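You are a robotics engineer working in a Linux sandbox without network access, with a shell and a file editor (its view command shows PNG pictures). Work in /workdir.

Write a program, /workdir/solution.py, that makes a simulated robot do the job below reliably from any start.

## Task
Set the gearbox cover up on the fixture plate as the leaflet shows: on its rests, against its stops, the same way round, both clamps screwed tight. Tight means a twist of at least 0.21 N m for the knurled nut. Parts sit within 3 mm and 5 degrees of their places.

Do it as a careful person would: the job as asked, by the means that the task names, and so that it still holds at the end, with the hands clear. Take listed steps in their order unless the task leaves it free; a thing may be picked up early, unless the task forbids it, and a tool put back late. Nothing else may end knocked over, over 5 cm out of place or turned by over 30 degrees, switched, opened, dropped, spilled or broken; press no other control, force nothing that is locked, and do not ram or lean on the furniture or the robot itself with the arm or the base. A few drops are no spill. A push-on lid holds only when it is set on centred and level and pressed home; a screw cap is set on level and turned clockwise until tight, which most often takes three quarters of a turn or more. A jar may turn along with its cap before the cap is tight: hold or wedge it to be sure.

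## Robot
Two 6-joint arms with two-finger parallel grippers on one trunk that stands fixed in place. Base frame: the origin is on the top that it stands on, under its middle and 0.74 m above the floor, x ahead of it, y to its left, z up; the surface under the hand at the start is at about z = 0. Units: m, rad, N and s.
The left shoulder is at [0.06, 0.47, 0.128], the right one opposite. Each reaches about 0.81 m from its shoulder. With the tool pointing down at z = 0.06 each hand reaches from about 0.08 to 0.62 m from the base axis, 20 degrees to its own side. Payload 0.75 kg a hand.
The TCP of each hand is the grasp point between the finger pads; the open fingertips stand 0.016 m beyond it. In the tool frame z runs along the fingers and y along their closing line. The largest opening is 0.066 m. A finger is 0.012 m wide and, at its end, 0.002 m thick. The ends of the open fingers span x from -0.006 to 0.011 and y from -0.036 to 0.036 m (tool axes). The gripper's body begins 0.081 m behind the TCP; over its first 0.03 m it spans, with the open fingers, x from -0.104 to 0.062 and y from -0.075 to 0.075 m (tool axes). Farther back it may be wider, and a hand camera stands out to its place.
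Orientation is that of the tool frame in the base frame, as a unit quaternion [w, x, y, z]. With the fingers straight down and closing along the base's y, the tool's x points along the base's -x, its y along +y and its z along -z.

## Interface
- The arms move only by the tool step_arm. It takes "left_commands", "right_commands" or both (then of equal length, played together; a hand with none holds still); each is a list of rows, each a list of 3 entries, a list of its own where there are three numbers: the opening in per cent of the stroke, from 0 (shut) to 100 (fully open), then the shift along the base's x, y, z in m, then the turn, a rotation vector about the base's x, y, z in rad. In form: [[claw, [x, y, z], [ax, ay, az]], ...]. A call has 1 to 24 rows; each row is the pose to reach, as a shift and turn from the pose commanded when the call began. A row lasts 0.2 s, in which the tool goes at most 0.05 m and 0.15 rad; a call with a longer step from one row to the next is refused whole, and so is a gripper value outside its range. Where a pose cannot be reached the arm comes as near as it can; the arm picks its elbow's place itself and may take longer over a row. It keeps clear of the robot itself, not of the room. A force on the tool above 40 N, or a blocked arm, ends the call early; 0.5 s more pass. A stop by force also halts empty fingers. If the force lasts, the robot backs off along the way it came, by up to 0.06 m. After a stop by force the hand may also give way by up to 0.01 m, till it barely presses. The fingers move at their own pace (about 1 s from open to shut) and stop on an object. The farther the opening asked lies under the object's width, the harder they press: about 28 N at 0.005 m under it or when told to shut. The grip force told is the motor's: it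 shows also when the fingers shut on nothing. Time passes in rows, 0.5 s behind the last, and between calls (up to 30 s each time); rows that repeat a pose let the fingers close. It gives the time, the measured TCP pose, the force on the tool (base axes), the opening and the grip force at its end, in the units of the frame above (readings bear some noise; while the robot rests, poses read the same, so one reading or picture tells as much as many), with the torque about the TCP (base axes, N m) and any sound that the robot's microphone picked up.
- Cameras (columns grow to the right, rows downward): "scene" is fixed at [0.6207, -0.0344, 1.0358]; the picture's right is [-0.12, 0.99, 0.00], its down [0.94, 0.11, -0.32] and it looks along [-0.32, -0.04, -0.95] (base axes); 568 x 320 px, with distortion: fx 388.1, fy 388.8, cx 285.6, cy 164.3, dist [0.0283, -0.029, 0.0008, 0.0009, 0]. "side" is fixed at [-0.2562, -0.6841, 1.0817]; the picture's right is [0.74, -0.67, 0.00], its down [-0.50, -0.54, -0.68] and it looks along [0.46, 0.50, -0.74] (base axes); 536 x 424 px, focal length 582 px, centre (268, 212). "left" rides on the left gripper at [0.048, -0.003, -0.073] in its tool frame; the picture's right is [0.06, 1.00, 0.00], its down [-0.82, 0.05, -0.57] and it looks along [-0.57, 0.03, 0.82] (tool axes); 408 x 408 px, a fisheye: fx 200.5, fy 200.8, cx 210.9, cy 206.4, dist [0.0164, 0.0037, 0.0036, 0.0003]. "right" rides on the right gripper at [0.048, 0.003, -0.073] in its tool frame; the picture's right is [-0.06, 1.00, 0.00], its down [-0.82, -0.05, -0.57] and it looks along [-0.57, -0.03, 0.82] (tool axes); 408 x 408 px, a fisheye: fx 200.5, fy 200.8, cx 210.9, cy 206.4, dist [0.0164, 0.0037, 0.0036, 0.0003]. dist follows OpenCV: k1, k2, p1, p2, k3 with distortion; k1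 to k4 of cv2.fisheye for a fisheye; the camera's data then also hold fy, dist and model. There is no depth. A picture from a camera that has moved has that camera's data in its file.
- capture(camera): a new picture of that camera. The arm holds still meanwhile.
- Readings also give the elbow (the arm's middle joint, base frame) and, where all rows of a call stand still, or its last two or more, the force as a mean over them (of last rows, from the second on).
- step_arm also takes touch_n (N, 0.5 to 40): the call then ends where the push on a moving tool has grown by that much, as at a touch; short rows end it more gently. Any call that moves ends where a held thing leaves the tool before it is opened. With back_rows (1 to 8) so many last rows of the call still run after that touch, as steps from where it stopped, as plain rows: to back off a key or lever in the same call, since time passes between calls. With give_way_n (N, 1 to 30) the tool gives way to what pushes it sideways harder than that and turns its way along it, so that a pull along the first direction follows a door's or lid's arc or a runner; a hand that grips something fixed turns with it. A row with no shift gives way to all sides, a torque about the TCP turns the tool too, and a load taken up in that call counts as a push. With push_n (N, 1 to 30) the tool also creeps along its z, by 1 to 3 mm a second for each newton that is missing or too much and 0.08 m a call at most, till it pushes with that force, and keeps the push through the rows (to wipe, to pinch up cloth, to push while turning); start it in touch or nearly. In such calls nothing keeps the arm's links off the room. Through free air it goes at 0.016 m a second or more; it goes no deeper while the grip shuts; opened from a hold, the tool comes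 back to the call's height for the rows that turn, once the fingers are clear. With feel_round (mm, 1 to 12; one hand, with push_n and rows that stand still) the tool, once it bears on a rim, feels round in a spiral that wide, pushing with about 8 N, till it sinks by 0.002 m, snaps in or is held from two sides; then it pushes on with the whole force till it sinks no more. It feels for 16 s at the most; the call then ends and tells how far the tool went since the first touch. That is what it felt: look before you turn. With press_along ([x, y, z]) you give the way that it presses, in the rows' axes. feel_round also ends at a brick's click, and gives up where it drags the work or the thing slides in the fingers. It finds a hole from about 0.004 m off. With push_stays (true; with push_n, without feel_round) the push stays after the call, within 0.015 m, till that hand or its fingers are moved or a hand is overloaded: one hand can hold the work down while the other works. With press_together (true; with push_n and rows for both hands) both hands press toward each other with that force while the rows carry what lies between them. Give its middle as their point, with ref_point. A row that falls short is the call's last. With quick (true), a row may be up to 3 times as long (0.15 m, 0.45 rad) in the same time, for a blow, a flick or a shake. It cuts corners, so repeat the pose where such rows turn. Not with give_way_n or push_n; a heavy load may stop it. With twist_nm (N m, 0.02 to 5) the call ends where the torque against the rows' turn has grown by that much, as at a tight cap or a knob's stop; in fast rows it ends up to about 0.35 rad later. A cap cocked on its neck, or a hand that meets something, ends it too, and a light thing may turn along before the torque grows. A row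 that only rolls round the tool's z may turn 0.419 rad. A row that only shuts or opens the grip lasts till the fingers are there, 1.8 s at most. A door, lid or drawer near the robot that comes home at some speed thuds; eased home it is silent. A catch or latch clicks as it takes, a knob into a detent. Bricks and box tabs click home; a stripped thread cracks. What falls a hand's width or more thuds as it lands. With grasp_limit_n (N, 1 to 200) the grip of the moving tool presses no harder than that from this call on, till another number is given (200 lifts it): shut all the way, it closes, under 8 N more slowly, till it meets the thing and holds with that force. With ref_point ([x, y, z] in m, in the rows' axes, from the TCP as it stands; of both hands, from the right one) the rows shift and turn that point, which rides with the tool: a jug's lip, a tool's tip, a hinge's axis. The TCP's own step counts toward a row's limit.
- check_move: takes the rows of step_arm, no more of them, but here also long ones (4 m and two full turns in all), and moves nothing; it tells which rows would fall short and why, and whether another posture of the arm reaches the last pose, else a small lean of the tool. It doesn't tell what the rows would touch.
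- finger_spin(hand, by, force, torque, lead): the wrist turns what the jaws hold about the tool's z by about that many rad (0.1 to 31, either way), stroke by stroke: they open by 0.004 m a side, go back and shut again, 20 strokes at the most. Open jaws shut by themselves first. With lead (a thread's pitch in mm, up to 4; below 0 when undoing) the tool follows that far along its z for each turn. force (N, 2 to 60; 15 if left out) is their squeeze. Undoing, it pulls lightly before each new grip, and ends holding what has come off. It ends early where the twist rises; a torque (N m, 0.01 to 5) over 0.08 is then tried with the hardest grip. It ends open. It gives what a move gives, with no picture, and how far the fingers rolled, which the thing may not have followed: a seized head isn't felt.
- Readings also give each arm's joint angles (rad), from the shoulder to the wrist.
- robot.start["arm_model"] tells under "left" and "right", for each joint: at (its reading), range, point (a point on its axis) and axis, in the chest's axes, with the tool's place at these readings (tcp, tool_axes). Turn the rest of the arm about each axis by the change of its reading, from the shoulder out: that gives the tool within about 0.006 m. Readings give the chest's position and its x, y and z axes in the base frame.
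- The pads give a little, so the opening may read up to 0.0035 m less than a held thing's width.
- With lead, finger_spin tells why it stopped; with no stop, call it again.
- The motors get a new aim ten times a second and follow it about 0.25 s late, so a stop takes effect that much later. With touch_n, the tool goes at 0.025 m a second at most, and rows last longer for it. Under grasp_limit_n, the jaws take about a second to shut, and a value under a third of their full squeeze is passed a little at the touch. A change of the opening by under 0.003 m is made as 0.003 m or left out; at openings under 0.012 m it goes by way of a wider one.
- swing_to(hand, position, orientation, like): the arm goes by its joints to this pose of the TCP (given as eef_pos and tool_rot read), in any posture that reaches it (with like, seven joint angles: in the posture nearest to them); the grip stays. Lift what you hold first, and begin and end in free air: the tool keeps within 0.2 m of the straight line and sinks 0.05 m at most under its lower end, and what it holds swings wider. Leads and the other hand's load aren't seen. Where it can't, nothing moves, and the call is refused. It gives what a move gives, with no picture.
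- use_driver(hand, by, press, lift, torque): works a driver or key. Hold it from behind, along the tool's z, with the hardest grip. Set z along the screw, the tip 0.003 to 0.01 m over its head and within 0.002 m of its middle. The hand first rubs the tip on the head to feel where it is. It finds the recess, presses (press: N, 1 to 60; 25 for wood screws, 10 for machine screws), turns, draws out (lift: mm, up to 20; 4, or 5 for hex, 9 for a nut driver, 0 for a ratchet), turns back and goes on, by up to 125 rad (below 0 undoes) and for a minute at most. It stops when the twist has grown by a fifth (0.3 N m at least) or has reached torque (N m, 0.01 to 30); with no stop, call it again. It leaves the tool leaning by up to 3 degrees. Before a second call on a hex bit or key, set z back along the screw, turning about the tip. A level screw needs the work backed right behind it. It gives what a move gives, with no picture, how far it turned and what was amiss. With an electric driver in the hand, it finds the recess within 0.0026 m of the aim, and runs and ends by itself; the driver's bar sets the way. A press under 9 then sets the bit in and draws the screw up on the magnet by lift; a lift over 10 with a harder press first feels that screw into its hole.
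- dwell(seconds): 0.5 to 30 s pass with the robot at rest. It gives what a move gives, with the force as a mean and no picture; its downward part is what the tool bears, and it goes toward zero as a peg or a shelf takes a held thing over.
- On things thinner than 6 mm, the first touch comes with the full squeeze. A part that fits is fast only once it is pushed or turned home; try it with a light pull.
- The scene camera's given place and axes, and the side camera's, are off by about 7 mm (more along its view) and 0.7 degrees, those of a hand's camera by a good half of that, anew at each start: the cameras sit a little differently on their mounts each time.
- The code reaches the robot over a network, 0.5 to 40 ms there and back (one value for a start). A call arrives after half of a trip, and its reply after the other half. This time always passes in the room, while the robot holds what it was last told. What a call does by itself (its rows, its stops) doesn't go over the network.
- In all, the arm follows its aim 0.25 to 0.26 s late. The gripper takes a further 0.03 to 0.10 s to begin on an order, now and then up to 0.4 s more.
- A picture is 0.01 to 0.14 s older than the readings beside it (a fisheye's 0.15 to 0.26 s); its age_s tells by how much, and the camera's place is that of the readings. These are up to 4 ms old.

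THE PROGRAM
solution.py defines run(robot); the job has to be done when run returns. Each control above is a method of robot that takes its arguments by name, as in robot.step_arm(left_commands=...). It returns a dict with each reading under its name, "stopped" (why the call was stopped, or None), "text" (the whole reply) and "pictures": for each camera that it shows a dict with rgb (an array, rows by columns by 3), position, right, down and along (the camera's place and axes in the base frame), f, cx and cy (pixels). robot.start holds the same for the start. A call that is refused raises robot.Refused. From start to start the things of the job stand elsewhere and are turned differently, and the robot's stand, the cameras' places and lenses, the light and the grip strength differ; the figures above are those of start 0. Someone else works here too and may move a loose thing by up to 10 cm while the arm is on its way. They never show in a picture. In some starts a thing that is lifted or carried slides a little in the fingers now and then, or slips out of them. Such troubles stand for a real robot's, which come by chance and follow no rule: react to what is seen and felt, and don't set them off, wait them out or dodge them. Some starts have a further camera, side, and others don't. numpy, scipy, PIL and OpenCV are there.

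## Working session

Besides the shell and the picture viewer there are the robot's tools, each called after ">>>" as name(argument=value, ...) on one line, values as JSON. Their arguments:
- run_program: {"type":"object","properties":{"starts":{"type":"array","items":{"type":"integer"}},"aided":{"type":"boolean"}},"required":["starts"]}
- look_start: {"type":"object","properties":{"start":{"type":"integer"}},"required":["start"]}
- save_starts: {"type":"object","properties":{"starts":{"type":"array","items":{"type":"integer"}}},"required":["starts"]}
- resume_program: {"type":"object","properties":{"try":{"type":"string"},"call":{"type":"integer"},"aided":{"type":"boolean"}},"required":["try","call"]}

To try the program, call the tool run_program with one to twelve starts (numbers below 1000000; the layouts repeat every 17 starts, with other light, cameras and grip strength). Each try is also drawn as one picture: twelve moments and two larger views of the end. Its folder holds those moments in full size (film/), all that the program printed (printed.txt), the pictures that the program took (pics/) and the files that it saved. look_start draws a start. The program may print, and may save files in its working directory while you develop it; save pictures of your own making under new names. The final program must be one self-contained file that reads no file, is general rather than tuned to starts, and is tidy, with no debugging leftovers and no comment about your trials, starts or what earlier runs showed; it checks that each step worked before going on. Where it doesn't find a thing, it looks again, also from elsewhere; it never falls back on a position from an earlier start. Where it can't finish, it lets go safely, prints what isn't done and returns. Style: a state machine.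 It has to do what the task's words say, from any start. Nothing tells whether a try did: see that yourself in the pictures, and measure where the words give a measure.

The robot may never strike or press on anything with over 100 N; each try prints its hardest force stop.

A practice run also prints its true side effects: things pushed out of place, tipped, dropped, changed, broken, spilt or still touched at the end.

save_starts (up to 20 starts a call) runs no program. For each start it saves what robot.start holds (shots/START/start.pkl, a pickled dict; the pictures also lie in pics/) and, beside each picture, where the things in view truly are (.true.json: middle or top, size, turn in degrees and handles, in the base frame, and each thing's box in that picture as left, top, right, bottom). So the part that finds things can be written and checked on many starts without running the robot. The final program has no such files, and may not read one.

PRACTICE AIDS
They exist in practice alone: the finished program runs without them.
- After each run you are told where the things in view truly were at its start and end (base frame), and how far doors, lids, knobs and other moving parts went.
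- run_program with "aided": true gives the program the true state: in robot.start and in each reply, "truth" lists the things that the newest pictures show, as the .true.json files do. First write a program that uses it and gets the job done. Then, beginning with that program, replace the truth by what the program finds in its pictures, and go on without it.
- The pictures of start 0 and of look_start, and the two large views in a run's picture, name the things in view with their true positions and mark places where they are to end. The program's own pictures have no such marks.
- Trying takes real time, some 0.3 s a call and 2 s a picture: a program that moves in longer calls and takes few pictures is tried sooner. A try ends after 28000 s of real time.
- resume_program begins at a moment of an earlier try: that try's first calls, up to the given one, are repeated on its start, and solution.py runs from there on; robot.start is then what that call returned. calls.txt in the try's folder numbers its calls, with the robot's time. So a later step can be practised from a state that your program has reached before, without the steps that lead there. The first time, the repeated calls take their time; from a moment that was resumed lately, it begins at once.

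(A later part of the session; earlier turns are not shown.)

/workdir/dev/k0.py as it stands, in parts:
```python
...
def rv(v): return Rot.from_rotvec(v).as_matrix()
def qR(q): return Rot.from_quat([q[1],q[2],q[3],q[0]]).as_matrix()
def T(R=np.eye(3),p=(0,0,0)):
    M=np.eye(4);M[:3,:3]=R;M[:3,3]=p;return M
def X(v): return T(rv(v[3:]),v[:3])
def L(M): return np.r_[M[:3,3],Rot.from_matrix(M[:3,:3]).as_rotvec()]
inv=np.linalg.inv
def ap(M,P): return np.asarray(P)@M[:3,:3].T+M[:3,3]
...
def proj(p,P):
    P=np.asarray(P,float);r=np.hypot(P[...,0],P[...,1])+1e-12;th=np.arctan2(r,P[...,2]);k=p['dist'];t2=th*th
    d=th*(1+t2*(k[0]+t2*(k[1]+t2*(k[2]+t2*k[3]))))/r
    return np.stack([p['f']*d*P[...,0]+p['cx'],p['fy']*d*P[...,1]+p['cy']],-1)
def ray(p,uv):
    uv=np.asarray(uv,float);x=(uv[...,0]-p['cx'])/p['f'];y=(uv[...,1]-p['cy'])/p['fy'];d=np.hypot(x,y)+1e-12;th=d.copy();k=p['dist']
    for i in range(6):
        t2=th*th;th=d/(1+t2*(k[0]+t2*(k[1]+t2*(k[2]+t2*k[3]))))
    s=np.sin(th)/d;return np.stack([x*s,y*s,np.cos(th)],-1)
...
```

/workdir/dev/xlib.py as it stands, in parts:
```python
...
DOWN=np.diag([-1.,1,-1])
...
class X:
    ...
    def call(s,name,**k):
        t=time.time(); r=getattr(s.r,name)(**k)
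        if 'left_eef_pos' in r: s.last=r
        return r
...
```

```bash
cd /workdir/dev; cat > k2.py <<'E'
from k0 import *
import sys
J6=[0,1,3,4,5,6]
def fk(m,q,frames=False):
    M=T(p=[0,0,.128]);out=[]
    for k,j in enumerate(J6):
        a=np.array(m['axis'][j]);a/=np.linalg.norm(a);p=np.array(m['point'][j]);R=rv(a*(q[k]-m['at'][j]))
        out.append((ap(M,p),M[:3,:3]@a));M=M@T(R,p-R@p)
    u,_,v=np.linalg.svd(np.array(m['tool_axes']).T)
    M=M@T(u@v,m['tcp'])
    return (M,out) if frames else M
def grav(m,q):
    M,f=fk(m,q,True)
    ms=[(0.8,.4*f[1][0]+.6*f[2][0],1),(0.32,.7*f[2][0]+.3*f[3][0],2),(0.41,.5*f[3][0]+.5*f[4][0],3),(0.12,.6*f[4][0]+.4*f[5][0],4),(0.55,ap(M,[-.012,0,-.1]),5)]
    return np.array([sum(np.cross(c-f[j][0],[0,0,-9.81*w])@f[j][1] for w,c,k in ms if k>=j) for j in range(6)])
if __name__=='__main__':
  for run in sys.argv[1:]:
    am,W,D=pickle.load(open(f'cal_{run}.pkl','rb'))
    for h in('right','left'):
        m=am[h];E=[d for d in D if d['cam']==h and d['rms']<.4 and d['n']>18]
        E=[d for i,d in enumerate(E) if d['tag'] not in('small','grip') or i%5==0]
        Q=np.array([np.array(d[h+'_joint angles'])[J6] for d in E]);TR=[T(qR(d[h+'_tool_rot']),d[h+'_eef_pos']) for d in E]
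        e=np.array([L(inv(fk(m,q))@t) for q,t in zip(Q,TR)]);print(run,h,len(E),'fk-vs-read',np.abs(e).max(0))
        G=np.array([grav(m,q) for q in Q]);M0=inv(TR[0])@E[0]['Cr']
        for name,use in(('off',[]),('off+sag',[0]),('off+sag+bl',[0,1])):
            def pred(v,i):
                dq=v[:6].copy()
                if 0 in use:dq+=v[18:24]*G[i]
                if 1 in use:dq+=v[24:30]*np.tanh(G[i]/.05)
                return fk(m,Q[i]+dq)@inv(fk(m,Q[i]))@TR[i]@M0@X(v[6:12])
            def res(v,raw=False):
                Wn=W@X(v[12:18]);r=np.array([L(inv(Wn@inv(E[i]['C']))@pred(v,i)) for i in range(len(E))])
                if raw:
                    return np.array([L(M0@inv(Wn@inv(E[i]['C']))@pred(v,i)@inv(M0)) for i in range(len(E))])
                return np.r_[(r/([.0005]*3+[.003]*3)).ravel(),v/np.r_[[.05]*6,[.005]*3,[.01]*3,.0003,.0003,.002,1e-4,1e-4,.005,[.005,.005,.005,.03,.03,.03],[.01]*6]]
            r=least_squares(res,np.zeros(30),loss='soft_l1',f_scale=2);v=r.x;e=res(v,True)
            print(' ',name,'tcp rms mm',np.round(e[:,:3].std(0)*1e3,2),'deg',np.round(np.degrees(e[:,3:].std(0)),2))
            print('     off',np.round(np.degrees(v[:6]),2),'cam',np.round(v[6:9]*1e3,1),np.round(np.degrees(v[9:12]),2),'dz %.4f'%v[14],'sag',np.round(np.degrees(v[18:24]),2),'bl',np.round(np.degrees(v[24:30]),2))
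        print('   G mean',G.mean(0),'sd',G.std(0))
E
time python3 k2.py 004_start0 004_start13 004_start4
```

```text
004_start0 right 43 fk-vs-read [0.0006 0.0006 0.0007 0.0028 0.0033 0.0025]
  off tcp rms mm [0.52 0.4  0.66] deg [0.14 0.13 0.16]
     off [-0.57 -0.05 -0.45  0.71  1.27  0.91] cam [-0.4  1.9  5.9] [-0.33 -0.17 -0.11] dz 0.0017 sag [0. 0. 0. 0. 0. 0.] bl [0. 0. 0. 0. 0. 0.]
  off+sag tcp rms mm [0.49 0.4  0.63] deg [0.12 0.15 0.15]
     off [-0.56  0.23 -0.76  0.69  1.24  0.86] cam [-0.4  1.7  6.4] [-0.35 -0.16 -0.09] dz 0.0007 sag [ 0.   -0.03  0.08  0.44  0.62  0.77] bl [0. 0. 0. 0. 0. 0.]
  off+sag+bl tcp rms mm [0.49 0.39 0.63] deg [0.13 0.14 0.15]
     off [-0.56  0.24 -0.72  0.68  1.23  0.85] cam [-0.3  1.7  6.3] [-0.36 -0.16 -0.09] dz 0.0008 sag [ 0.   -0.03  0.08 -0.02  0.23  0.06] bl [ 0.    0.01 -0.03  0.07  0.05  0.14]
   G mean [ 0.      5.9419  3.1232  0.0408 -0.0072  0.0042] sd [0.     1.2443 0.0984 0.1018 0.0847 0.0104]
004_start0 left 44 fk-vs-read [0.0006 0.0006 0.0008 0.0037 0.0041 0.0027]
  off tcp rms mm [0.61 0.58 1.25] deg [0.18 0.24 0.22]
     off [ 0.69 -0.12  0.16 -1.   -1.48 -2.99] cam [-1.5  5.4 -4.3] [-0.04  0.19  0.33] dz 0.0029 sag [0. 0. 0. 0. 0. 0.] bl [0. 0. 0. 0. 0. 0.]
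  off+sag tcp rms mm [0.59 0.59 1.26] deg [0.19 0.23 0.22]
     off [ 0.69 -0.22 -0.52 -1.   -1.45 -2.99] cam [-1.5  5.2 -3.9] [-0.03  0.2   0.32] dz 0.0025 sag [-0.    0.01  0.2   0.56  0.23  0.58] bl [0. 0. 0. 0. 0. 0.]
  off+sag+bl tcp rms mm [0.59 0.6  1.25] deg [0.18 0.23 0.22]
     off [ 0.7  -0.22 -0.52 -1.02 -1.42 -3.01] cam [-1.5  5.2 -4. ] [-0.03  0.19  0.32] dz 0.0028 sag [0.   0.01 0.2  0.18 0.58 0.07] bl [ 0.   -0.01 -0.02  0.05 -0.05  0.18]
   G mean [ 0.      7.709   3.0496 -0.0004  0.038   0.0036] sd [0.     0.7512 0.1321 0.0953 0.0697 0.0077]
004_start13 right 43 fk-vs-read [0.0007 0.0006 0.0007 0.0022 0.0024 0.0026]
  off tcp rms mm [0.47 0.46 0.43] deg [0.12 0.17 0.16]
     off [ 0.91 -0.07 -0.03 -1.   -1.04 -0.07] cam [ 3.2  4.  -6.3] [ 0.14  0.07 -0.01] dz 0.0036 sag [0. 0. 0. 0. 0. 0.] bl [0. 0. 0. 0. 0. 0.]
  off+sag tcp rms mm [0.5  0.47 0.42] deg [0.12 0.17 0.15]
     off [ 0.92 -0.21  0.13 -1.01 -1.03 -0.05] cam [ 3.2  3.9 -6.1] [0.13 0.09 0.  ] dz 0.0035 sag [ 0.    0.02 -0.04  0.34  0.02  1.1 ] bl [0. 0. 0. 0. 0. 0.]
  off+sag+bl tcp rms mm [0.49 0.47 0.42] deg [0.12 0.17 0.15]
     off [ 0.92 -0.19  0.14 -1.01 -1.03 -0.07] cam [ 3.2  4.  -6.2] [0.13 0.09 0.  ] dz 0.0036 sag [ 0.    0.02 -0.04  0.3  -0.35  0.05] bl [-0.   -0.01  0.01  0.01  0.05  0.19]
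   G mean [ 0.      5.2199  3.1111  0.0407 -0.0127  0.004 ] sd [0.     1.2892 0.0867 0.1009 0.0868 0.0103]
004_start13 left 44 fk-vs-read [0.0007 0.0005 0.0007 0.0028 0.0028 0.0025]
  off tcp rms mm [0.53 0.82 1.04] deg [0.27 0.23 0.17]
     off [ 0.17 -0.06 -0.25  0.16 -0.02  2.52] cam [-2.5  4.3 -6.3] [-0.18  0.25  0.11] dz 0.0039 sag [0. 0. 0. 0. 0. 0.] bl [0. 0. 0. 0. 0. 0.]
  off+sag tcp rms mm [0.53 0.8  1.02] deg [0.28 0.22 0.17]
     off [ 0.17 -0.22 -1.24  0.16  0.01  2.53] cam [-2.6  4.2 -6. ] [-0.16  0.26  0.12] dz 0.0038 sag [-0.    0.02  0.3   0.29  0.07 -0.82] bl [0. 0. 0. 0. 0. 0.]
  off+sag+bl tcp rms mm [0.52 0.8  1.02] deg [0.28 0.22 0.17]
     off [ 0.17 -0.2  -1.17  0.17 -0.    2.54] cam [-2.6  4.1 -5.9] [-0.17  0.27  0.13] dz 0.0036 sag [-0.    0.02  0.3   0.66  0.27 -0.1 ] bl [ 0.   -0.01 -0.05 -0.05 -0.03 -0.19]
   G mean [0.     7.6541 3.0338 0.0111 0.0257 0.0025] sd [0.     0.8456 0.1441 0.1016 0.0779 0.0091]
004_start4 right 45 fk-vs-read [0.0006 0.0006 0.0006 0.0027 0.0024 0.0035]
  off tcp rms mm [0.51 0.57 0.88] deg [0.17 0.2  0.23]
     off [-0.1  -0.07 -0.15  0.79 -0.28 -0.06] cam [ 3.   0.1 -4.8] [-0.45  0.13 -0.01] dz 0.0025 sag [0. 0. 0. 0. 0. 0.] bl [0. 0. 0. 0. 0. 0.]
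  off+sag tcp rms mm [0.5  0.61 0.77] deg [0.15 0.18 0.23]
     off [-0.1  -0.21 -2.12  0.78 -0.22 -0.03] cam [ 3.  -0.  -4.5] [-0.46  0.16 -0.01] dz 0.0024 sag [-0.    0.02  0.61  0.26  0.07  0.62] bl [0. 0. 0. 0. 0. 0.]
  off+sag+bl tcp rms mm [0.5  0.62 0.77] deg [0.15 0.18 0.23]
     off [-0.1  -0.19 -2.03  0.78 -0.22 -0.05] cam [ 3.   0.  -4.6] [-0.47  0.15 -0.01] dz 0.0024 sag [ 0.    0.02  0.61 -0.11 -0.28  0.04] bl [ 0.   -0.01 -0.08  0.06  0.04  0.1 ]
   G mean [0.     7.0025 3.1209 0.0263 0.0171 0.0036] sd [0.     1.238  0.1215 0.109  0.0709 0.0103]
004_start4 left 42 fk-vs-read [0.0007 0.0007 0.0007 0.0025 0.0026 0.0025]
  off tcp rms mm [3.29 3.28 2.78] deg [0.41 0.33 0.84]
     off [ 0.25  2.22 -2.92 -5.47  4.43  5.04] cam [-1.   1.1 -0.2] [0.4  0.33 0.13] dz 0.0021 sag [0. 0. 0. 0. 0. 0.] bl [0. 0. 0. 0. 0. 0.]
  off+sag tcp rms mm [3.32 3.31 2.69] deg [0.43 0.3  0.82]
     off [ 0.25  3.54 -3.03 -5.47  4.28  5.04] cam [-0.8  0.7  0.4] [0.44 0.34 0.15] dz 0.0003 sag [-0.   -0.16  0.04  1.7  -0.08 -0.32] bl [0. 0. 0. 0. 0. 0.]
  off+sag+bl tcp rms mm [3.28 3.29 2.7 ] deg [0.43 0.31 0.82]
     off [ 0.24  3.47 -2.79 -5.47  4.29  5.06] cam [-0.9  0.6  0.6] [0.39 0.34 0.15] dz 0.0001 sag [ 0.   -0.17  0.01 -0.21  0.18 -0.11] bl [-0.    0.12 -0.1   0.3  -0.05 -0.22]
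   G mean [0.     7.7507 3.0329 0.0085 0.0322 0.0017] sd [0.     0.632  0.1297 0.0938 0.0728 0.0088]
real	2m1.778s
user	2m1.727s
sys	0m0.040s
```

```bash
cd /workdir; cat > dev/xkin.py <<'E'
SG={'left':np.array([-1,1,1,-1,1,-1.]),'right':np.ones(6)}
SH={'left':np.array([.06,.47,.1282]),'right':np.array([.06,-.47,.1282])}
def Ry(a): return rv([0,a,0])
def Rz(a): return rv([0,0,a])
def T(R=np.eye(3),p=(0,0,0)):
    M=np.eye(4);M[:3,:3]=R;M[:3,3]=p;return M
def FK(h,c):
    A=Rz(c[0]);B=A@Ry(c[1]+c[2]);R=B@Rz(c[3])@Ry(c[4])@Rz(c[5])
    return T(R,SH[h]+A@Ry(c[1])@[.05955,0,.3]+B@[0,0,.3]+R@[0,0,.1998])
def IK(h,M):
    w=M[:3,3]-M[:3,2]*.1998-SH[h];c0=np.arctan2(w[1],w[0]);r=np.hypot(w[0],w[1]);d=np.hypot(r,w[2])
    a=np.hypot(.05955,.3);b=.3;o=np.arctan2(.05955,.3)
    e=np.arccos((d*d-a*a-b*b)/(2*a*b));c1=np.arctan2(r,w[2])-np.arctan2(b*np.sin(e),a+b*np.cos(e))-o;c2=e+o
    W=(Rz(c0)@Ry(c1+c2)).T@M[:3,:3]
    return np.array([c0,c1,c2,np.arctan2(W[1,2],W[0,2]),np.arccos(W[2,2]),np.arctan2(W[2,1],-W[2,0])])
def joints(r,h): return np.array(r[h+'_joint angles'])[[0,1,3,4,5,6]]*SG[h]
def poseT(r,h): return T(qR(r[h+'_tool_rot']),r[h+'_eef_pos'])
E
cat dev/xlib.py dev/xkin.py > solution.py; cat >> solution.py <<'E'
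def run(robot):
    x=X(robot); rng=np.random.default_rng(1); out=[]
    for h,p in (('right',[0.30,-0.12,0.17]),('left',[0.30,0.25,0.15])):
        M=T(DOWN,p)
        r=x.call('swing_to',hand=h,position=p,orientation=[0,0,1,0]); print(r['text'])
        cur=[M]
        def mv(cs,tag,**k):
            rows=[]
            for c in cs:
                N=FK(h,c); rows.append([100,list(N[:3,3]-cur[0][:3,3]),list(Rot.from_matrix(N[:3,:3]@cur[0][:3,:3].T).as_rotvec())])
            r=x.call('step_arm',**{h+'_commands':rows},**k); cur[0]=N
            if r['stopped']: print(r['stopped'])
            out.append((h,tag,c,joints(r,h),IK(h,poseT(r,h)),np.r_[r[h+'_contact_force'],r[h+'_moment']],r['clock']))
        c=IK(h,M); mv([c],'rest')
        for j in range(6):
            e=np.eye(6)[j]; st=[.002,.002,.002,.006,.006,.006][j]
            for k in list(range(1,11))+list(range(9,-11,-1))+list(range(-9,1)):
                mv([c+e*st*k],'j%d'%j)
        for i in range(8):
            d=rng.normal(size=6)*.03
            mv([c+d/2,c+d],'away'); mv([c+d/2,c],'back')
            for k in range(4): mv([c]*3,'wait')
        amp=np.array([.012,.012,.012,.03,.03,.03])
        for i in range(8):
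            d=rng.normal(size=6)*.03
            mv([c+d/2,c+d],'away'); mv([c+d/2,c]+[c+amp*(1-k/10)*(-1)**k for k in range(11)],'dither')
        c0=c
        for i in range(40):
            c1=c0+rng.uniform(-1,1,6)*[.3,.2,.25,.3,.3,1.0]
            if FK(h,c1)[2,3]<.14 or FK(h,c1)[0,3]>.42 or FK(h,c1)[1,3]*(1 if h=='right' else -1)>-.05: continue
            n=int(np.ceil(np.abs(c1-c).max()/.05)); n=min(n,24)
            mv([c+(c1-c)*(k+1)/n for k in range(n)],'far'); c=c1; mv([c]*3,'farwait')
        x.call('swing_to',hand=h,position=[.25,np.sign(p[1])*.42,.2],orientation=[0,0,1,0])
    pickle.dump(out,open('out.pkl','wb'))
E
```

```text
(no output)
```

>>> run_program(starts=[1])

```text
start 1: the program ran to its end; ended at 767 s after 722 calls; force stops 0; side effects: none; picture: runs/005_start1/film.png
truly, at the start (base frame, m): fixture plate middle [0.342, -0.04, 0.054], turned -90.0 degrees; rest button middle [0.378, 0.213, 0.02], turned -22.0 degrees; rest button middle [0.327, 0.19, 0.026], turned -90.0 degrees; rest button middle [0.327, 0.16, 0.025], turned -76.0 degrees; stop post middle [0.457, -0.033, 0.033], turned 34.0 degrees; stop post middle [0.342, 0.233, 0.033], turned 41.0 degrees; stop post middle [0.404, 0.307, 0.033], turned 70.0 degrees; cast gearbox cover middle [0.472, 0.19, 0.025], turned 93.0 degrees; heel clamp middle [0.43, -0.23, 0.041], turned -90.0 degrees; heel clamp middle [0.43, -0.31, 0.041], turned -90.0 degrees; knurled nut middle [0.322, -0.32, 0.02], turned -11.0 degrees; knurled nut middle [0.392, -0.379, 0.02], turned -27.0 degrees; measuring fixture kit board middle [0.372, -0.04, 0.012], turned -90.0 degrees; red banana plug middle [0.252, 0.345, 0.006], turned -90.0 degrees; red banana plug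 middle [0.252, 0.385, 0.006], turned -90.0 degrees; red test lead middle [0.406, 0.365, 0.003]
truly, at the end (base frame, m): fixture plate middle [0.342, -0.04, 0.054], turned -90.0 degrees; rest button middle [0.378, 0.213, 0.02], turned -22.0 degrees; rest button middle [0.327, 0.19, 0.026], turned -90.0 degrees; rest button middle [0.327, 0.16, 0.025], turned -76.0 degrees; stop post middle [0.457, -0.033, 0.033], turned 34.0 degrees; stop post middle [0.342, 0.233, 0.033], turned 41.0 degrees; stop post middle [0.404, 0.307, 0.033], turned 70.0 degrees; cast gearbox cover middle [0.472, 0.19, 0.025], turned 93.0 degrees; heel clamp middle [0.43, -0.23, 0.041], turned -90.0 degrees; heel clamp middle [0.43, -0.31, 0.041], turned -90.0 degrees; knurled nut middle [0.322, -0.32, 0.02], turned -11.0 degrees; knurled nut middle [0.392, -0.379, 0.02], turned -27.0 degrees; black banana plug middle [0.252, -0.425, 0.006], turned -90.0 degrees; yellow banana plug middle [0.252, 0.43, 0.006], turned -90.0 degrees; red banana plug middle [0.252, 0.385, 0.006], turned -90.0 degrees; black banana plug middle [0.252, -0.465, 0.006], turned -90.0 degrees
clock: 1.5
left_eef_pos: [0.3086, 0.1743, 0.2704]
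left_tool_rot: [-0.003, 0.0, 1.0, 0.004]
left_contact_force: [-1.2, 1.7, -1.1]
left_moment: [-0.12, -0.07, -0.01]
left_width: 0.066
left_gripper_force: 0.0
left_joint angles: [0.873, 0.112, 0.0, 1.29, -0.002, 1.751, 0.873]
left_elbow: [0.1199, 0.3989, 0.42]
right_eef_pos: [0.3001, -0.1181, 0.1536]
right_tool_rot: [-0.012, 0.001, 1.0, -0.018]
right_contact_force: [7.6, 11.8, 2.5]
right_moment: [-0.14, 0.16, -0.01]
right_width: 0.066
right_gripper_force: 0.0
right_joint angles: [0.972, 0.276, 0.0, 1.454, 0.0, 1.457, 0.974]
right_elbow: [0.1379, -0.3551, 0.4009]
chest position: [-0.0, -0.0001, 0.1281]
chest axes: [[1.0, 0.0, 0.0], [0.0, 1.0, 0.0], [0.0, 0.0, 1.0]]
clock: 397.9
left_eef_pos: [0.3003, 0.2484, 0.1406]
left_tool_rot: [-0.013, 0.002, 1.0, 0.013]
left_contact_force: [7.3, -7.4, 1.8]
left_moment: [0.18, 0.1, 0.02]
left_width: 0.066
left_gripper_force: 0.1
left_joint angles: [0.745, -0.038, 0.0, 1.915, -0.002, 1.304, 0.744]
left_elbow: [0.0949, 0.438, 0.4299]
right_eef_pos: [0.2511, -0.42, 0.1961]
right_tool_rot: [-0.011, 0.0, 1.0, -0.003]
right_contact_force: [6.5, 3.0, 3.6]
right_moment: [-0.1, 0.23, -0.03]
right_width: 0.066
right_gripper_force: 0.1
right_joint angles: [0.257, -0.52, 0.0, 2.164, 0.0, 1.52, 0.255]
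right_elbow: [-0.0339, -0.4949, 0.418]
chest position: [-0.0, -0.0001, 0.1281]
chest axes: [[1.0, 0.0, 0.0], [0.0, 1.0, 0.0], [0.0, 0.0, 1.0]]
```

```bash
cd /workdir; python3 - <<'E'
import pickle,numpy as np
np.set_printoptions(precision=1,suppress=True,linewidth=220)
O=pickle.load(open('runs/005_start1/out.pkl','rb'))
for h in('right','left'):
    E=[o for o in O if o[0]==h]
    print(h,'rest',(E[0][3]-E[0][2])*1e3)
    for j in range(6):
        S=[o for o in E if o[1]=='j%d'%j]
        print('j',j,'lag',np.round([(o[4][j]-o[2][j])*1e3 for o in S]).astype(int))
    if h=='right':
      for o in [o for o in E if o[1] in('back','wait')][:15]: print(o[1],(o[4]-o[2])*1e3,o[5])
    for o in E:
        if o[1]=='dither': print(o[1],(o[4]-o[2])*1e3,o[5])
    prev=None
    for o in E:
        if o[1]=='far' : d=o[2]-prev[2]
        if o[1]=='farwait' and h=='right': print('far',np.sign(d).astype(int),(o[4]-o[2])*1e3,(o[4]-prev[4])*1e3,o[2])
        prev=o
    print('joint reading vs pose ik',np.std([o[3]-o[4] for o in E],0)*1e3,np.mean([o[3]-o[4] for o in E],0)*1e3)
E
```

```text
right rest [ 2.3 43.  -5.8  0.   8.2  4.3]
j 0 lag [ 1  0 -3 -2 -1  0 -2 -1  0 -2  0  2  4  4  5  4  3  1  3  2  3  2  4  3  2  3  2  3  4  2  0 -2 -3 -4 -5 -3 -3 -4 -5 -4]
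j 1 lag [25 23 20 18 16 15 13 11 10  8 10 12 14 15 18 20 22 24 25 27 29 31 33 34 36 38 39 41 39 41 38 35 32 30 28 26 24 22 20 17]
j 2 lag [ 5  3  1  1  1  1  4  6  3  3  4  5  7  9 10 11  7 10  8  9  8 10 10 13 14 13 12  9  8  5  2  0 -2 -4 -3 -3 -2  2  1 -1]
j 3 lag [-6 -7 -3 -7 -3 -8 -2 -8 -5  1  5 -2  3  7 -2  2  7 -1  5  7  1  7  2  8  2  8  1  7  2  8  2 -3 -9 -5  1 -2 -1 -5 -3 -6]
j 4 lag [ -3  -5 -10  -5  -5 -10  -8  -7  -7  -8  -1   6  -1   2  -1   5   1   7   4  10   9   6  11  10   6   9   3  10   6  12   6  -1  -1  -5  -2  -7  -7 -10  -7  -1]
j 5 lag [ -5  -3  -9  -7 -12  -7  -7  -4  -7  -5   4   7   7   3   0   3  10   2   8   6  12   3   1   7   9   5   3   6   6   8   2  -2  -8  -4  -6  -6  -9   2  -4  -9]
back [ 1.3 27.9  6.2 -2.7  5.3  3.6] [ 0.8  1.6 -2.1 -0.2  0.1 -0. ]
wait [ 1.7 28.6  4.5 -2.6  6.3  4. ] [-0.3  1.7 -1.7 -0.2  0.  -0. ]
wait [ 0.9 27.6  5.3 -1.5  4.9  3.2] [ 0.1  1.9 -1.3 -0.3  0.1 -0. ]
wait [ 0.6 27.8  3.9 -1.6  6.   2.8] [ 1.2  1.6 -1.6 -0.2  0.1 -0. ]
wait [-0.  27.   4.3 -0.4  4.7  2. ] [ 0.8  1.9 -0.8 -0.2  0.1 -0. ]
back [-1.7 28.4  6.1  0.2  4.3  8.3] [-3.2 -3.9 -4.4  0.2 -0.1 -0. ]
wait [-1.3 26.6  7.6 -0.4  1.8  4.8] [ 0.8 -0.3 -1.8 -0.1 -0.  -0.1]
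wait [-1.2 26.8  6.7 -0.4  2.6  4.9] [ 0.2 -0.4 -2.6 -0.1 -0.  -0. ]
wait [-1.4 25.6  7.3  0.7  1.5  4.5] [-1.  -2.4 -3.6 -0.  -0.  -0. ]
wait [-1.1 26.   5.7  0.7  2.7  4.8] [-0.3  0.1 -1.8 -0.  -0.   0. ]
back [-2.6 26.1 -3.8  3.   1.5 -5. ] [4.6 6.9 2.4 0.1 0.  0. ]
wait [-2.  25.8 -1.6  1.8  1.3 -4.2] [ 4.5  6.1  1.9  0.1  0.1 -0. ]
wait [-2.2 24.9  0.7  1.8 -0.1 -4.4] [ 4.5  6.8  2.4  0.   0.  -0. ]
wait [-2.1 24.5  1.4  1.8 -0.3 -4.4] [4.8 6.5 0.8 0.  0.1 0. ]
wait [-2.1 24.   2.3  1.8 -0.8 -4.3] [4.1 4.3 0.7 0.  0.1 0. ]
dither [-0.6 30.8  8.3 -0.5 -3.   1.4] [ 0.6  0.4 -3.5  0.2 -0.2 -0. ]
dither [-2.6  7.7  6.3  1.9  4.4 -2.8] [-0.6 -1.5  2.2 -0.2  0.1 -0. ]
dither [ 1.9 14.6  4.1 -3.   3.4  2.3] [ 2.5  0.6  1.7 -0.1  0.2  0. ]
dither [ 0.2 26.1  9.   0.1  3.7  2.1] [-2.8 -3.4 -3.9  0.  -0.1  0. ]
dither [-0.3 26.8  6.7  1.2  3.7 -0.4] [ 1.1  1.2 -1.2 -0.2  0.1  0. ]
dither [-0.5 24.2  5.3  0.1  2.2 -2.5] [ 1.8  1.1 -1.1  0.1 -0.1  0. ]
dither [-0.9 22.8  3.8  2.4  1.7 -1.3] [-0.7 -0.5 -2.5  0.1 -0.2  0. ]
dither [-2.  22.1  6.9  0.1  2.6 -0. ] [ 0.  -0.9 -1.5  0.  -0.1 -0. ]
far [ 1 -1  1  1 -1  1] [-2.4 38.5 -1.7 -3.3  2.2 -9.2] [ 0.3 -0.7  0.6  0.   0.   0.3] [1.  0.2 1.6 0.1 1.4 1.7]
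far [-1 -1 -1 -1  1 -1] [ 4.7 40.7  7.   3.6  3.   5.7] [-1.8 -1.7 -1.1 -0.7  0.  -0.1] [ 0.8  0.1  1.2 -0.1  1.6  1.4]
far [-1  1  1  1 -1 -1] [ 0.6  6.3 -6.4 -2.8  9.4  6.1] [-1.2  1.2  0.7  3.4  0.5 -1.6] [0.7 0.2 1.4 0.1 1.4 1.1]
far [ 1 -1 -1 -1  1  1] [-0.7 33.7 12.2  2.4 -0.5  1.9] [ 0.9  0.2 -5.5 -2.6  7.   3.1] [ 0.8  0.1  1.4 -0.1  1.5  1.9]
far [ 1 -1  1 -1 -1 -1] [-2.9 36.6  1.   1.8  3.8  1.1] [ 1.7 -0.4 -0.1 -1.6 -0.7 -2.1] [ 1.   0.1  1.5 -0.2  1.2  1. ]
far [1 1 1 1 1 1] [-3.5  6.  -4.2  1.9  2.8 -8.3] [-0.5  1.7 -0.3  2.   2.7 -1. ] [1.1 0.1 1.6 0.  1.2 1.9]
far [-1  1  1 -1  1 -1] [ 1.2  7.  -1.9  6.  -3.8  5.4] [-0.8  0.3  0.3  0.6  0.6 -3.4] [ 0.9  0.1  1.6 -0.2  1.6  0.3]
far [-1 -1 -1  1  1  1] [ 1.9 31.5  3.1 -3.8 -9.1 -3.8] [ 0.2 -0.6  0.9  0.1 -0.2  0.3] [ 0.9  0.1  1.6 -0.1  1.7  1.2]
far [ 1  1 -1  1 -1 -1] [-1.9  6.2  8.6  0.5  5.6  2.4] [ 0.1  1.1 -2.2  0.   1.1  0.1] [ 1.1  0.2  1.4 -0.1  1.7  0.4]
far [-1 -1  1  1 -1  1] [-0.1 33.6  4.8 -1.7 -0.  -1.1] [ 0.3 -3.8  4.7 -0.1 -6.   9.7] [1.  0.  1.5 0.3 1.3 1.5]
far [-1  1  1 -1  1  1] [ 2.1  2.6 -1.7  9.7 -0.4 -3.8] [-0.8  0.4  0.8 -0.2  0.6 -0.7] [ 0.9  0.1  1.7 -0.3  1.3  2. ]
far [ 1 -1 -1  1  1 -1] [-2.3 37.7  6.3 -4.4  4.3  3.8] [-0.8  0.1 -0.4  1.9 -1.2 -3.5] [ 1.1  0.   1.4 -0.1  1.4  0.2]
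far [-1  1 -1  1  1  1] [ 3.6  6.5  8.6 -7.8 -2.   1.7] [ 0.9  1.2 -2.  -2.4  1.3  7.6] [0.8 0.3 1.4 0.2 1.5 1.7]
far [-1  1  1 -1  1 -1] [ 0.5  3.9 -3.7  4.7 -2.   3.4] [-0.6 -0.7  2.1 -0.2 -1.5 -0.3] [ 0.8  0.3  1.5 -0.2  1.7  0.3]
far [ 1 -1  1  1 -1 -1] [-1.1 38.9 -5.7  1.7  9.4  1.6] [ 0.6 -0.7  0.6  1.9 -1.1 -2.5] [ 1.   0.1  1.6 -0.1  1.2  0.1]
far [-1  1 -1  1  1  1] [ 1.4 18.1 10.   1.3 -4.3 -6.1] [-0.8  1.2 -2.3  1.4  3.7  0.3] [ 0.8  0.1  1.5 -0.   1.7  1.9]
far [ 1 -1  1 -1 -1 -1] [-0.6 36.2  0.7  3.2  5.7  3.7] [ 1.5 -1.3  1.7 -1.6 -2.  -0.4] [ 0.9  0.1  1.5 -0.1  1.3  0.5]
far [ 1  1 -1 -1 -1 -1] [ 1.3 12.9 13.4  2.6  1.5  5.5] [ 3.7  0.5 -1.  -5.  -6.7  0.2] [ 1.1  0.1  1.4 -0.3  1.2  0.4]
far [-1 -1  1  1  1 -1] [ 5.4 32.2  0.2 -7.9 -2.4  9.7] [-0.1 -1.   1.4  1.   1.3  1.7] [0.7 0.1 1.7 0.2 1.4 0.2]
far [ 1  1 -1 -1 -1  1] [-0.8  4.2  9.8  2.4  4.1 -4. ] [ 0.4  0.1 -0.7  0.4 -1.4  0.3] [ 0.9  0.2  1.7 -0.   1.2  1.8]
far [ 1 -1 -1  1  1 -1] [-0.4 39.9 12.7 -1.9 -2.9 11.3] [-0.1 -0.3 -3.4  0.9  2.  -0.2] [ 1.   0.1  1.3 -0.   1.2  1.2]
far [-1 -1  1  1  1  1] [-0.8 32.2 -5.8 -3.5  3.8 -4.7] [-1.9  1.1 -1.   3.7  6.3 -1.1] [1.  0.  1.6 0.2 1.7 1.3]
far [ 1  1 -1 -1  1 -1] [-2.7  3.8 13.2  5.4 -0.2  4.5] [-0.  -0.8 -0.1 -1.  -1.8 -0.1] [ 1.1  0.1  1.2 -0.3  1.7  1.3]
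far [ 1  1  1 -1 -1 -1] [-0.1  4.6 -2.9 -0.4  8.6  5.2] [ 1.1  1.3  2.7  0.1 -1.  -0.2] [ 1.2  0.2  1.6 -0.3  1.2  0.5]
far [-1  1 -1  1  1  1] [ 2.   1.4 16.2 -2.7 -6.5 -1. ] [ 0.   0.6 -1.6  0.1  1.   1.8] [ 1.   0.3  1.5 -0.   1.5  1.9]
far [-1  1 -1 -1 -1 -1] [1.  5.9 7.7 6.8 4.  0.2] [-0.7 -0.1 -0.5  1.  -1.2 -0.7] [ 0.9  0.4  1.2 -0.1  1.5  1.2]
far [-1 -1  1  1 -1 -1] [-0.2 40.3 -0.3 -4.9  8.4  1.9] [-1.6 -1.3 -1.1  0.4 -1.6 -3.6] [0.7 0.1 1.3 0.3 1.1 0.7]
far [ 1  1  1 -1  1  1] [-1.7  5.8 -3.3  1.3 -3.5 -5. ] [ 0.2  2.1 -0.6  0.6  3.   0.1] [ 1.   0.4  1.3 -0.1  1.6  1.5]
joint reading vs pose ik [0.7 0.9 1.2 1.1 1.2 1.1] [-0.1  0.3 -0.3  0.6  0.6 -1.2]
left rest [-3.1 32.7 -4.4  2.   8.1 -0.1]
j 0 lag [-4 -2 -3 -5 -1 -1 -1 -2  0 -2  0  2  4  4  5  4  5  7 -1 -1 -1  2  4  3  5  4  3  5  4  3  1 -1 -2 -3 -1 -2  1 -1 -2 -3]
j 1 lag [19 16 14 12  9  9  7  5  3  1  3  6  8 10 12 14 15 17 19 21 23 24 27 29 32 33 33 32 34 34 31 29 27 25 23 21 18 16 13 11]
j 2 lag [ 1  0 -1 -1  0  0  0 -3 -2  0  2  5  7  9 10 11 14 15 13 12 13 15 12 14 10 12 13  9 10 10  7  4  2  1  0 -2 -2 -2  3  1]
j 3 lag [-4 -8 -6 -6 -6 -7 -5 -9 -9 -9 -2  4  0  4  3 -1  5  2 -1  5  1  2  4  1  7  4  2  8  2  2  2 -4 -6 -3 -3 -3 -6 -5 -4 -5]
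j 4 lag [ -7  -6  -4  -8  -8  -8  -7  -7  -6  -5   1   1   2   1   1   1  -1   5   8  -1   5   4   3   1   1   7   6   5   8  10   4  -2  -5  -7  -9 -11  -6  -2  -6  -7]
j 5 lag [-2 -1  0 -5 -4 -3 -2  0 -1  0  0  6  7  8  7  9  8 10 10  8 10  8 10 10 10 11  9  9  9  9  3 -3  2  3 -3 -3 -1 -1 -1 -1]
dither [-0.3 11.3  2.6 -0.7  4.5 -4.1] [-1.3  1.3  0.2  0.1  0.1 -0. ]
dither [-0.1 11.4  3.8  0.8  1.7 -0.3] [-0.2 -1.2  1.4  0.2  0.1  0. ]
dither [ 1.7 11.3  6.4 -0.6  0.7 -0.1] [ 2.4 -2.1  2.2  0.2  0.1 -0. ]
dither [ 0.8 10.   3.3 -0.9 -0.5  1.1] [ 1.4 -2.   2.2  0.2  0.1  0. ]
dither [ 0.   9.5  7.   2.2 -1.1 -0.6] [-2.9  1.9 -1.6 -0.1 -0.2  0. ]
dither [ 0.3  6.2  6.2  0.5 -1.1  0.2] [-0.3 -0.5  1.9  0.2  0.1  0. ]
dither [-0.5 25.4  0.9  1.3  2.   1.1] [ 3.6 -3.6  1.  -0.   0.1  0. ]
dither [ 0.7 22.5  7.3 -0.1 -0.1  0.8] [ 3.2 -4.  -0.8  0.1  0.   0. ]
joint reading vs pose ik [0.8 0.8 0.9 1.  1.1 1.2] [ 0.  -0.  -0.4 -0.6  1.   1. ]
```

```bash
cd /workdir; cat dev/xlib.py dev/xkin.py > dev/xall.py; cd dev; python3 - <<'E'
from xall import *
O=pickle.load(open('../runs/005_start1/out.pkl','rb'))
def Jac(h,c):
    M=FK(h,c);J=[]
    for e in np.eye(6):
        N=FK(h,c+e*1e-6);J.append(np.r_[N[:3,3]-M[:3,3],Rot.from_matrix(N[:3,:3]@M[:3,:3].T).as_rotvec()]/1e-6)
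    return np.array(J).T
for h in('right','left'):
    E=[o for o in O if o[0]==h and o[1][0]=='j']
    tau=np.array([Jac(h,o[4]).T@o[5] for o in E]);lag=np.array([o[4]-o[2] for o in E])
    for j in range(6):
        a,b=np.polyfit(lag[:,j],tau[:,j],1);print(h,j,'kp %.1f zero at %.1f mrad, rms %.3f'%(a,-b/a*1e3,np.std(tau[:,j]-a*lag[:,j])))
Lg=pickle.load(open('../runs/004_start13/log.pkl','rb'))
R=[d for d in Lg if d['cam']=='right']
mx=np.percentile([d['pic']['rgb'] for d in R if d['tag']=='r'],75,axis=0).astype(np.uint8)
ims=[mx]+[d['pic']['rgb'] for d in R if d['tag']=='grip']
ims=[cv2.resize((255*(i/255.)**.55).astype(np.uint8),None,fx=2,fy=2,interpolation=cv2.INTER_CUBIC) for i in ims]
cv2.imwrite('../v/a.png',np.vstack([np.hstack(ims[:2]),np.hstack(ims[2:])])[...,::-1])
E
```

```text
right 0 kp 36.9 zero at -0.2 mrad, rms 0.236
right 1 kp 19.0 zero at 14.2 mrad, rms 0.620
right 2 kp 233.7 zero at 6.3 mrad, rms 1.377
right 3 kp 9.2 zero at 1.2 mrad, rms 0.117
right 4 kp 67.0 zero at 5.3 mrad, rms 0.821
right 5 kp 2.2 zero at 0.5 mrad, rms 0.024
left 0 kp 17.5 zero at 1.9 mrad, rms 0.188
left 1 kp 26.4 zero at 11.5 mrad, rms 0.447
left 2 kp 281.3 zero at 6.4 mrad, rms 0.925
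left 3 kp 18.7 zero at -2.7 mrad, rms 0.115
left 4 kp 18.6 zero at 13.2 mrad, rms 0.661
left 5 kp 2.1 zero at -2.3 mrad, rms 0.025
```

View /workdir/v/a.png

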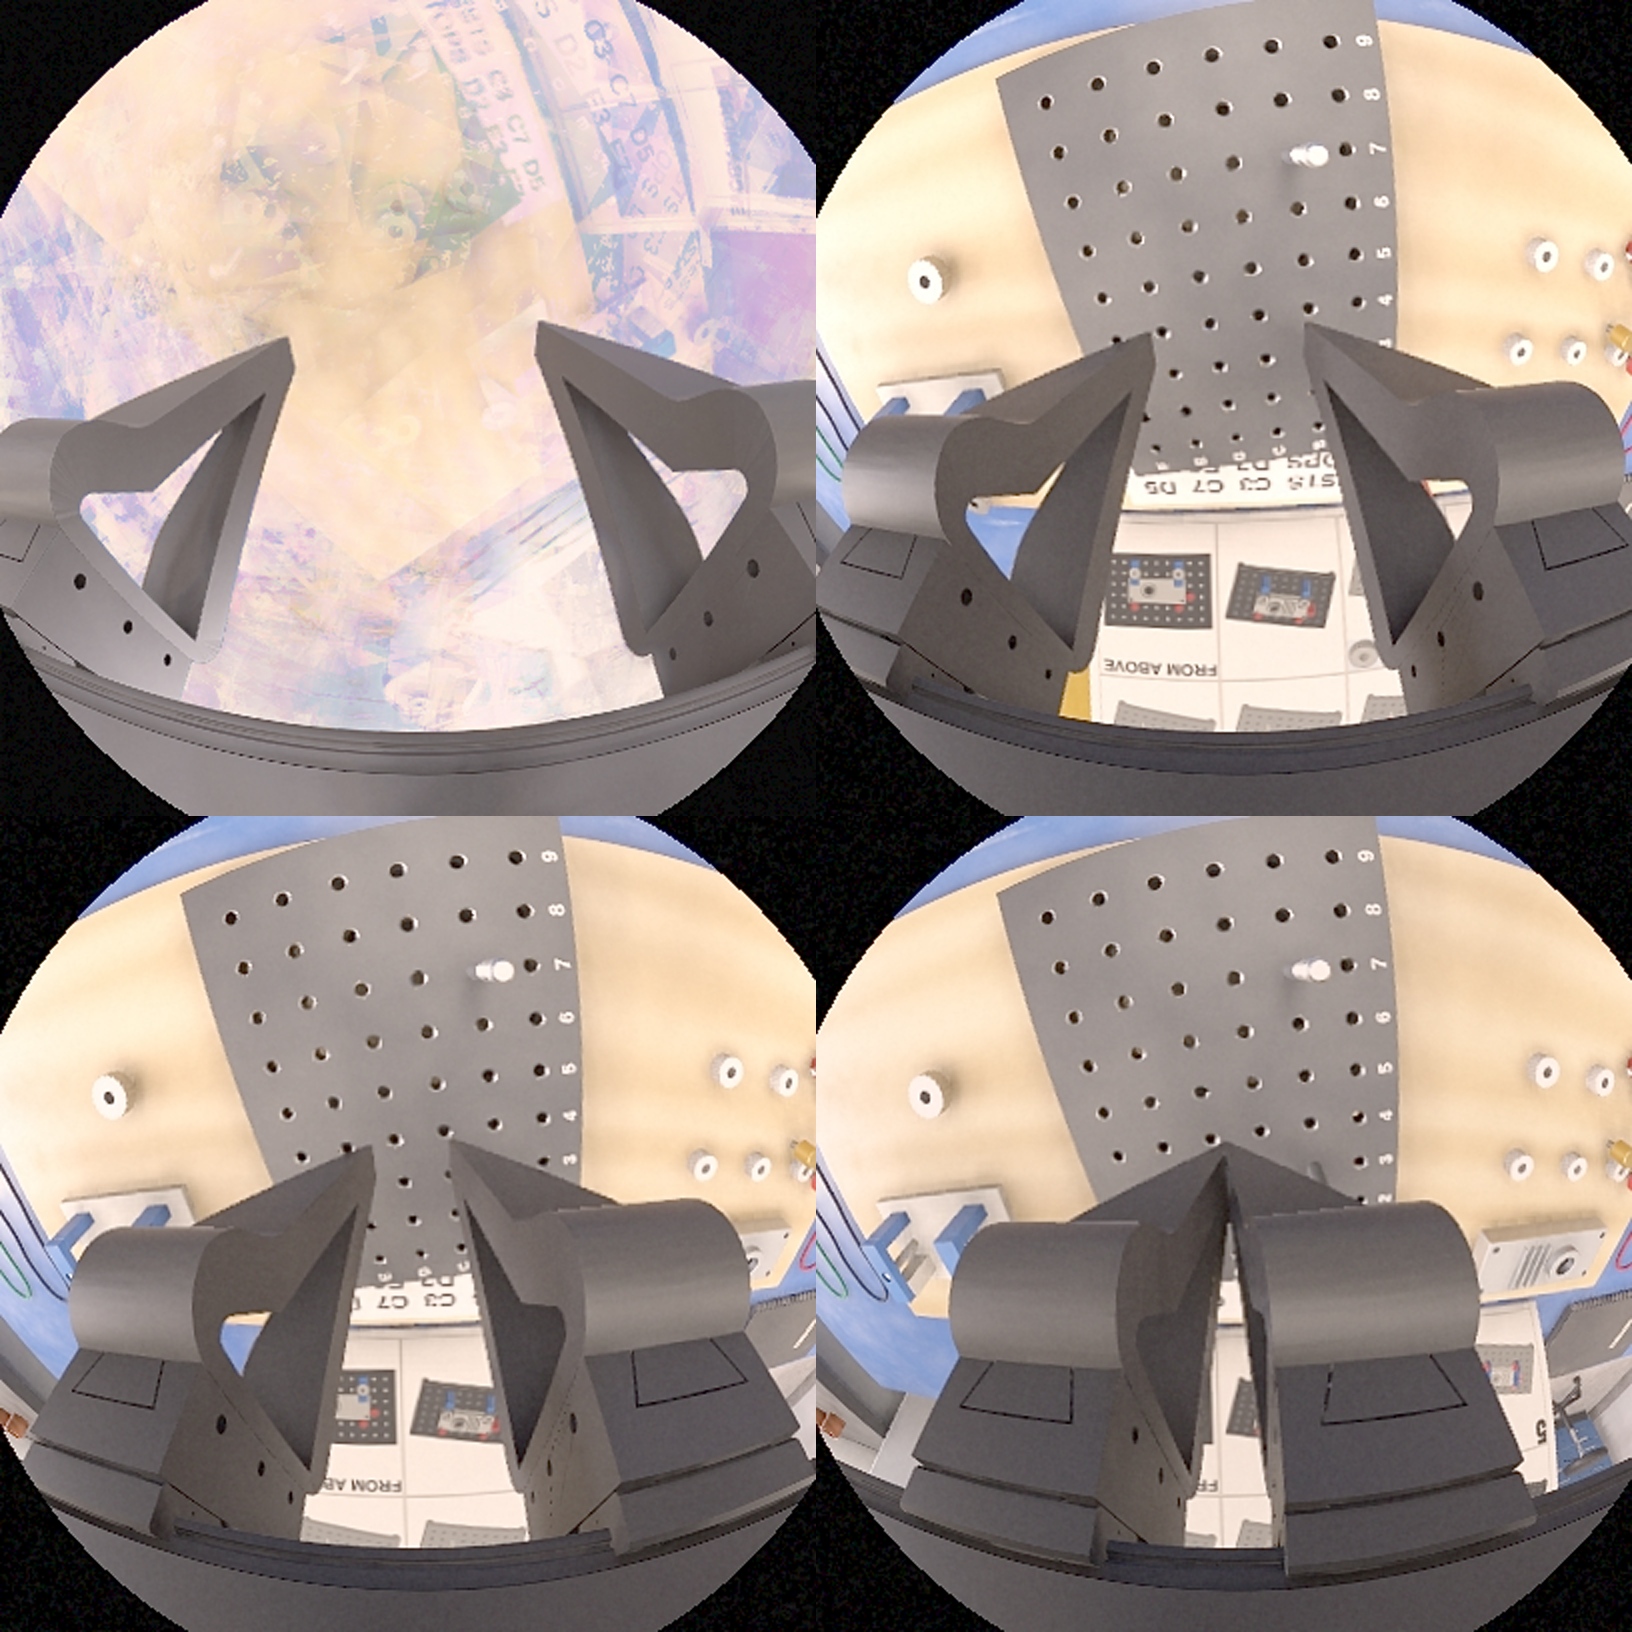

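```bash
cd /workdir/dev; python3 - <<'E'
from k0 import *
am,W,D=pickle.load(open('cal_004_start13.pkl','rb'))
d=[d for d in D if d['cam']=='right'][0];K=d['K']
M0=inv(T(qR(d['right_tool_rot']),d['right_eef_pos']))@d['Cr'];print(M0)
M=M0@X(np.r_[.0032,.004,-.0063,np.radians([.14,.07,-.01])]);print(M[:3,3])
def hit(q,y):
    r=M[:3,:3]@ray(K,(np.array(q)+.5)/2-.5);return np.round((M[:3,3]+r*(y-M[1,3])/r[1])*1000,1)
def tri(qs,ws):
    # same point on mirrored fingers / openings: unknown x, thickness t, z
    def f(v): return np.concatenate([proj(K,ap(inv(M),[v[0],w+np.sign(w)*v[1],v[2]]))-((np.array(q)+.5)/2-.5) for q,w in zip(qs,ws)])
    r=least_squares(f,[0,0,0.]);return np.round(r.x*1000,1),round(r.fun.std(),2)
ws=[-.033,.033,-.02,.02,-.01,.01]
print('tip+x',tri([(289,338),(541,321),(335,337),(490,324),(372,332),(452,326)],ws))
print('tip-x',tri([(294,368),(536,352),(339,366),(489,355),(374,362),(453,357)],ws))
print('base-x',tri([(215,655),(630,655),(272,668),(566,668),(321,672),(508,676)],ws))
print('notch',tri([(130,428),(680,398),(219,420),(584,400),(300,412),(512,402)],ws))
print('apex',tri([(50,470),(776,440),(121,480),(684,470),(194,484),(586,478)],ws))
print('bulge top in',tri([(85,420),(720,388),(180,418),(625,390),(245,412),(545,398)],ws))
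print('bulge top out',tri([(880-816,417),(1565-816,382),(110,412),(705,386)],ws[2:]))
print('back meets bulge',tri([(1012-816-70,414),(1458-816,390),(194,410),(618,390)],ws[2:]))
print('bulge bottom out',tri([(846-816,505),(1620-816,490),(74,530),(745,512)],ws[2:]))
print('hole',tri([(80,581),(752,567),(150,596),(0+686,586),(221,607),(573,606)],ws))
E
```

```text
[[-0.0605 -0.8157 -0.5754  0.0476]
 [ 0.9982 -0.0485 -0.0362  0.0024]
 [ 0.0016 -0.5765  0.8171 -0.0726]
 [ 0.      0.      0.      1.    ]]
[ 0.0478  0.0057 -0.08  ]
tip+x (array([ 6.6,  0.8, 17.7]), np.float64(0.88))
tip-x (array([-2.3,  0.8, 17.2]), np.float64(0.5))
base-x (array([-24.6,   6.7, -57.1]), np.float64(1.18))
notch (array([ 21.7,   3.3, -41.9]), np.float64(3.64))
apex (array([ 24.1,   8.3, -56.2]), np.float64(2.71))
bulge top in (array([ 25.4,   6.3, -46.2]), np.float64(2.98))
bulge top out (array([ 24.6,  29.1, -43.5]), np.float64(1.55))
back meets bulge (array([ 21.4,  17.5, -39.2]), np.float64(5.8))
bulge bottom out (array([ 20.6,  26.1, -60. ]), np.float64(2.69))
hole (array([ 11. ,   9.3, -62.2]), np.float64(3.29))
```

```bash
cd /workdir/dev; python3 - <<'E'
from k0 import *
from xall import FK,IK,SG
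def fit(run,h,src,sel=None,show=False):
    am,W,D=pickle.load(open(f'cal_{run}.pkl','rb'));W=W.copy();W[2,3]=.035
    E=[d for d in D if d['cam']==h and d['n']>18]
    M0=np.mean([inv(T(qR(d[h+'_tool_rot']),d[h+'_eef_pos']))@d['Cr'] for d in E],0);u,_,v=np.linalg.svd(M0[:3,:3]);M0[:3,:3]=u@v
    E=[d for i,d in enumerate(E) if (d['tag'] not in('small','grip') or i%5==0)]
    if src=='joint':Q=[np.array(d[h+'_joint angles'])[[0,1,3,4,5,6]]*SG[h] for d in E]
    else:Q=[IK(h,d['Cr']@inv(M0)) for d in E]
    def raw(v):
        Wn=W@X([v[12],v[13],v[15],0,0,v[14]]);return np.array([L(inv(Wn@inv(d['C']))@FK(h,q+v[:6])@M0@X(v[6:12])) for d,q in zip(E,Q)])
    r=least_squares(lambda v:np.r_[(raw(v)/([.0005]*3+[.003]*3)).ravel(),v/np.r_[[.05]*6,[.005]*3,[.01]*3,.0003,.0003,.005,.003]],np.zeros(16),loss='cauchy',f_scale=3,x_scale=.01,max_nfev=15);e=raw(r.x)
    print(run,h,src,'mad',np.round(np.median(np.abs(e),0)*1.48e3,2),np.round(r.x*1e3,1))
    if show:
        print(M0)
        for d,x in zip(E,e):
            if np.abs(x).max()>.008:print(d['tag'],d['n'],round(d['rms'],2),np.round(x*1e3,1))
for run in('004_start0','004_start13','004_start4'):
    for h in('right','left'):
        for src in('joint','cam'): fit(run,h,src,show=(run=='004_start4' and src=='cam'))
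E
```

```text
004_start0 right joint mad [0.45 0.5  0.56 1.8  2.09 2.5 ] [-10.1  -0.9  -8.9  12.6  23.   16.1   0.1   2.1   5.5  -7.   -3.9  -2.    0.9  -0.5  -8.5  -0.5]
004_start0 right cam mad [0.4  0.48 0.48 1.31 2.01 2.21] [-11.3  -1.4  -8.2  12.9  23.3  16.1   0.4   1.6   6.   -6.3  -3.8  -1.9   0.8  -0.5 -10.2  -1.2]
004_start0 left joint mad [0.57 0.73 0.66 2.8  3.54 2.96] [-11.7  -2.5   2.8  16.7 -25.7  53.2  -1.5   5.4  -4.7  -2.    3.    4.9   1.6   0.3  -8.7   0.4]
004_start0 left cam mad [0.66 0.83 0.66 2.38 2.92 2.6 ] [-11.6  -2.9   3.6  16.9 -26.1  53.2  -0.7   4.6  -4.1  -0.8   3.    4.7   0.6   0.3  -7.6  -0.8]
004_start13 right joint mad [0.47 0.49 0.39 1.96 2.62 1.41] [ 15.8  -1.   -1.1 -17.5 -17.9  -1.2   3.1   4.1  -6.2   0.2  -0.3  -0.9  -0.7  -0.7   9.5   0.9]
004_start13 right cam mad [0.42 0.47 0.33 1.81 2.27 1.88] [ 15.9  -1.2  -1.2 -15.8 -17.5  -0.7   2.8   3.9  -6.1   0.4  -0.5  -1.   -0.4  -0.4   8.4   0.7]
004_start13 left joint mad [0.72 0.78 0.95 3.7  4.54 2.75] [ -1.9  -2.   -5.   -3.1   0.5 -48.8  -2.3   4.2  -6.5  -2.6   3.    4.1  -0.9   0.7  -1.3   1.7]/workdir/dev/xall.py:54: RuntimeWarning: invalid value encountered in arccos
  e=np.arccos((d*d-a*a-b*b)/(2*a*b));c1=np.arctan2(r,w[2])-np.arctan2(b*np.sin(e),a+b*np.cos(e))-o;c2=e+o
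numpy/linalg/_linalg.py:2431: RuntimeWarning: invalid value encountered in det
  r = _umath_linalg.det(a, signature=signature)
Traceback (most recent call last):
  File "<stdin>", line 20, in <module>
  File "<stdin>", line 12, in fit
  File "<stdin>", line 12, in <lambda>
  File "<stdin>", line 11, in raw
  File "/workdir/dev/k0.py", line 11, in L
    def L(M): return np.r_[M[:3,3],Rot.from_matrix(M[:3,:3]).as_rotvec()]
                                   ~~~~~~~~~~~~~~~^^^^^^^^^^
  File "scipy/spatial/transform/_rotation.pyx", line 1159, in scipy.spatial.transform._rotation.Rotation.from_matrix
numpy.linalg.LinAlgError: SVD did not converge
```

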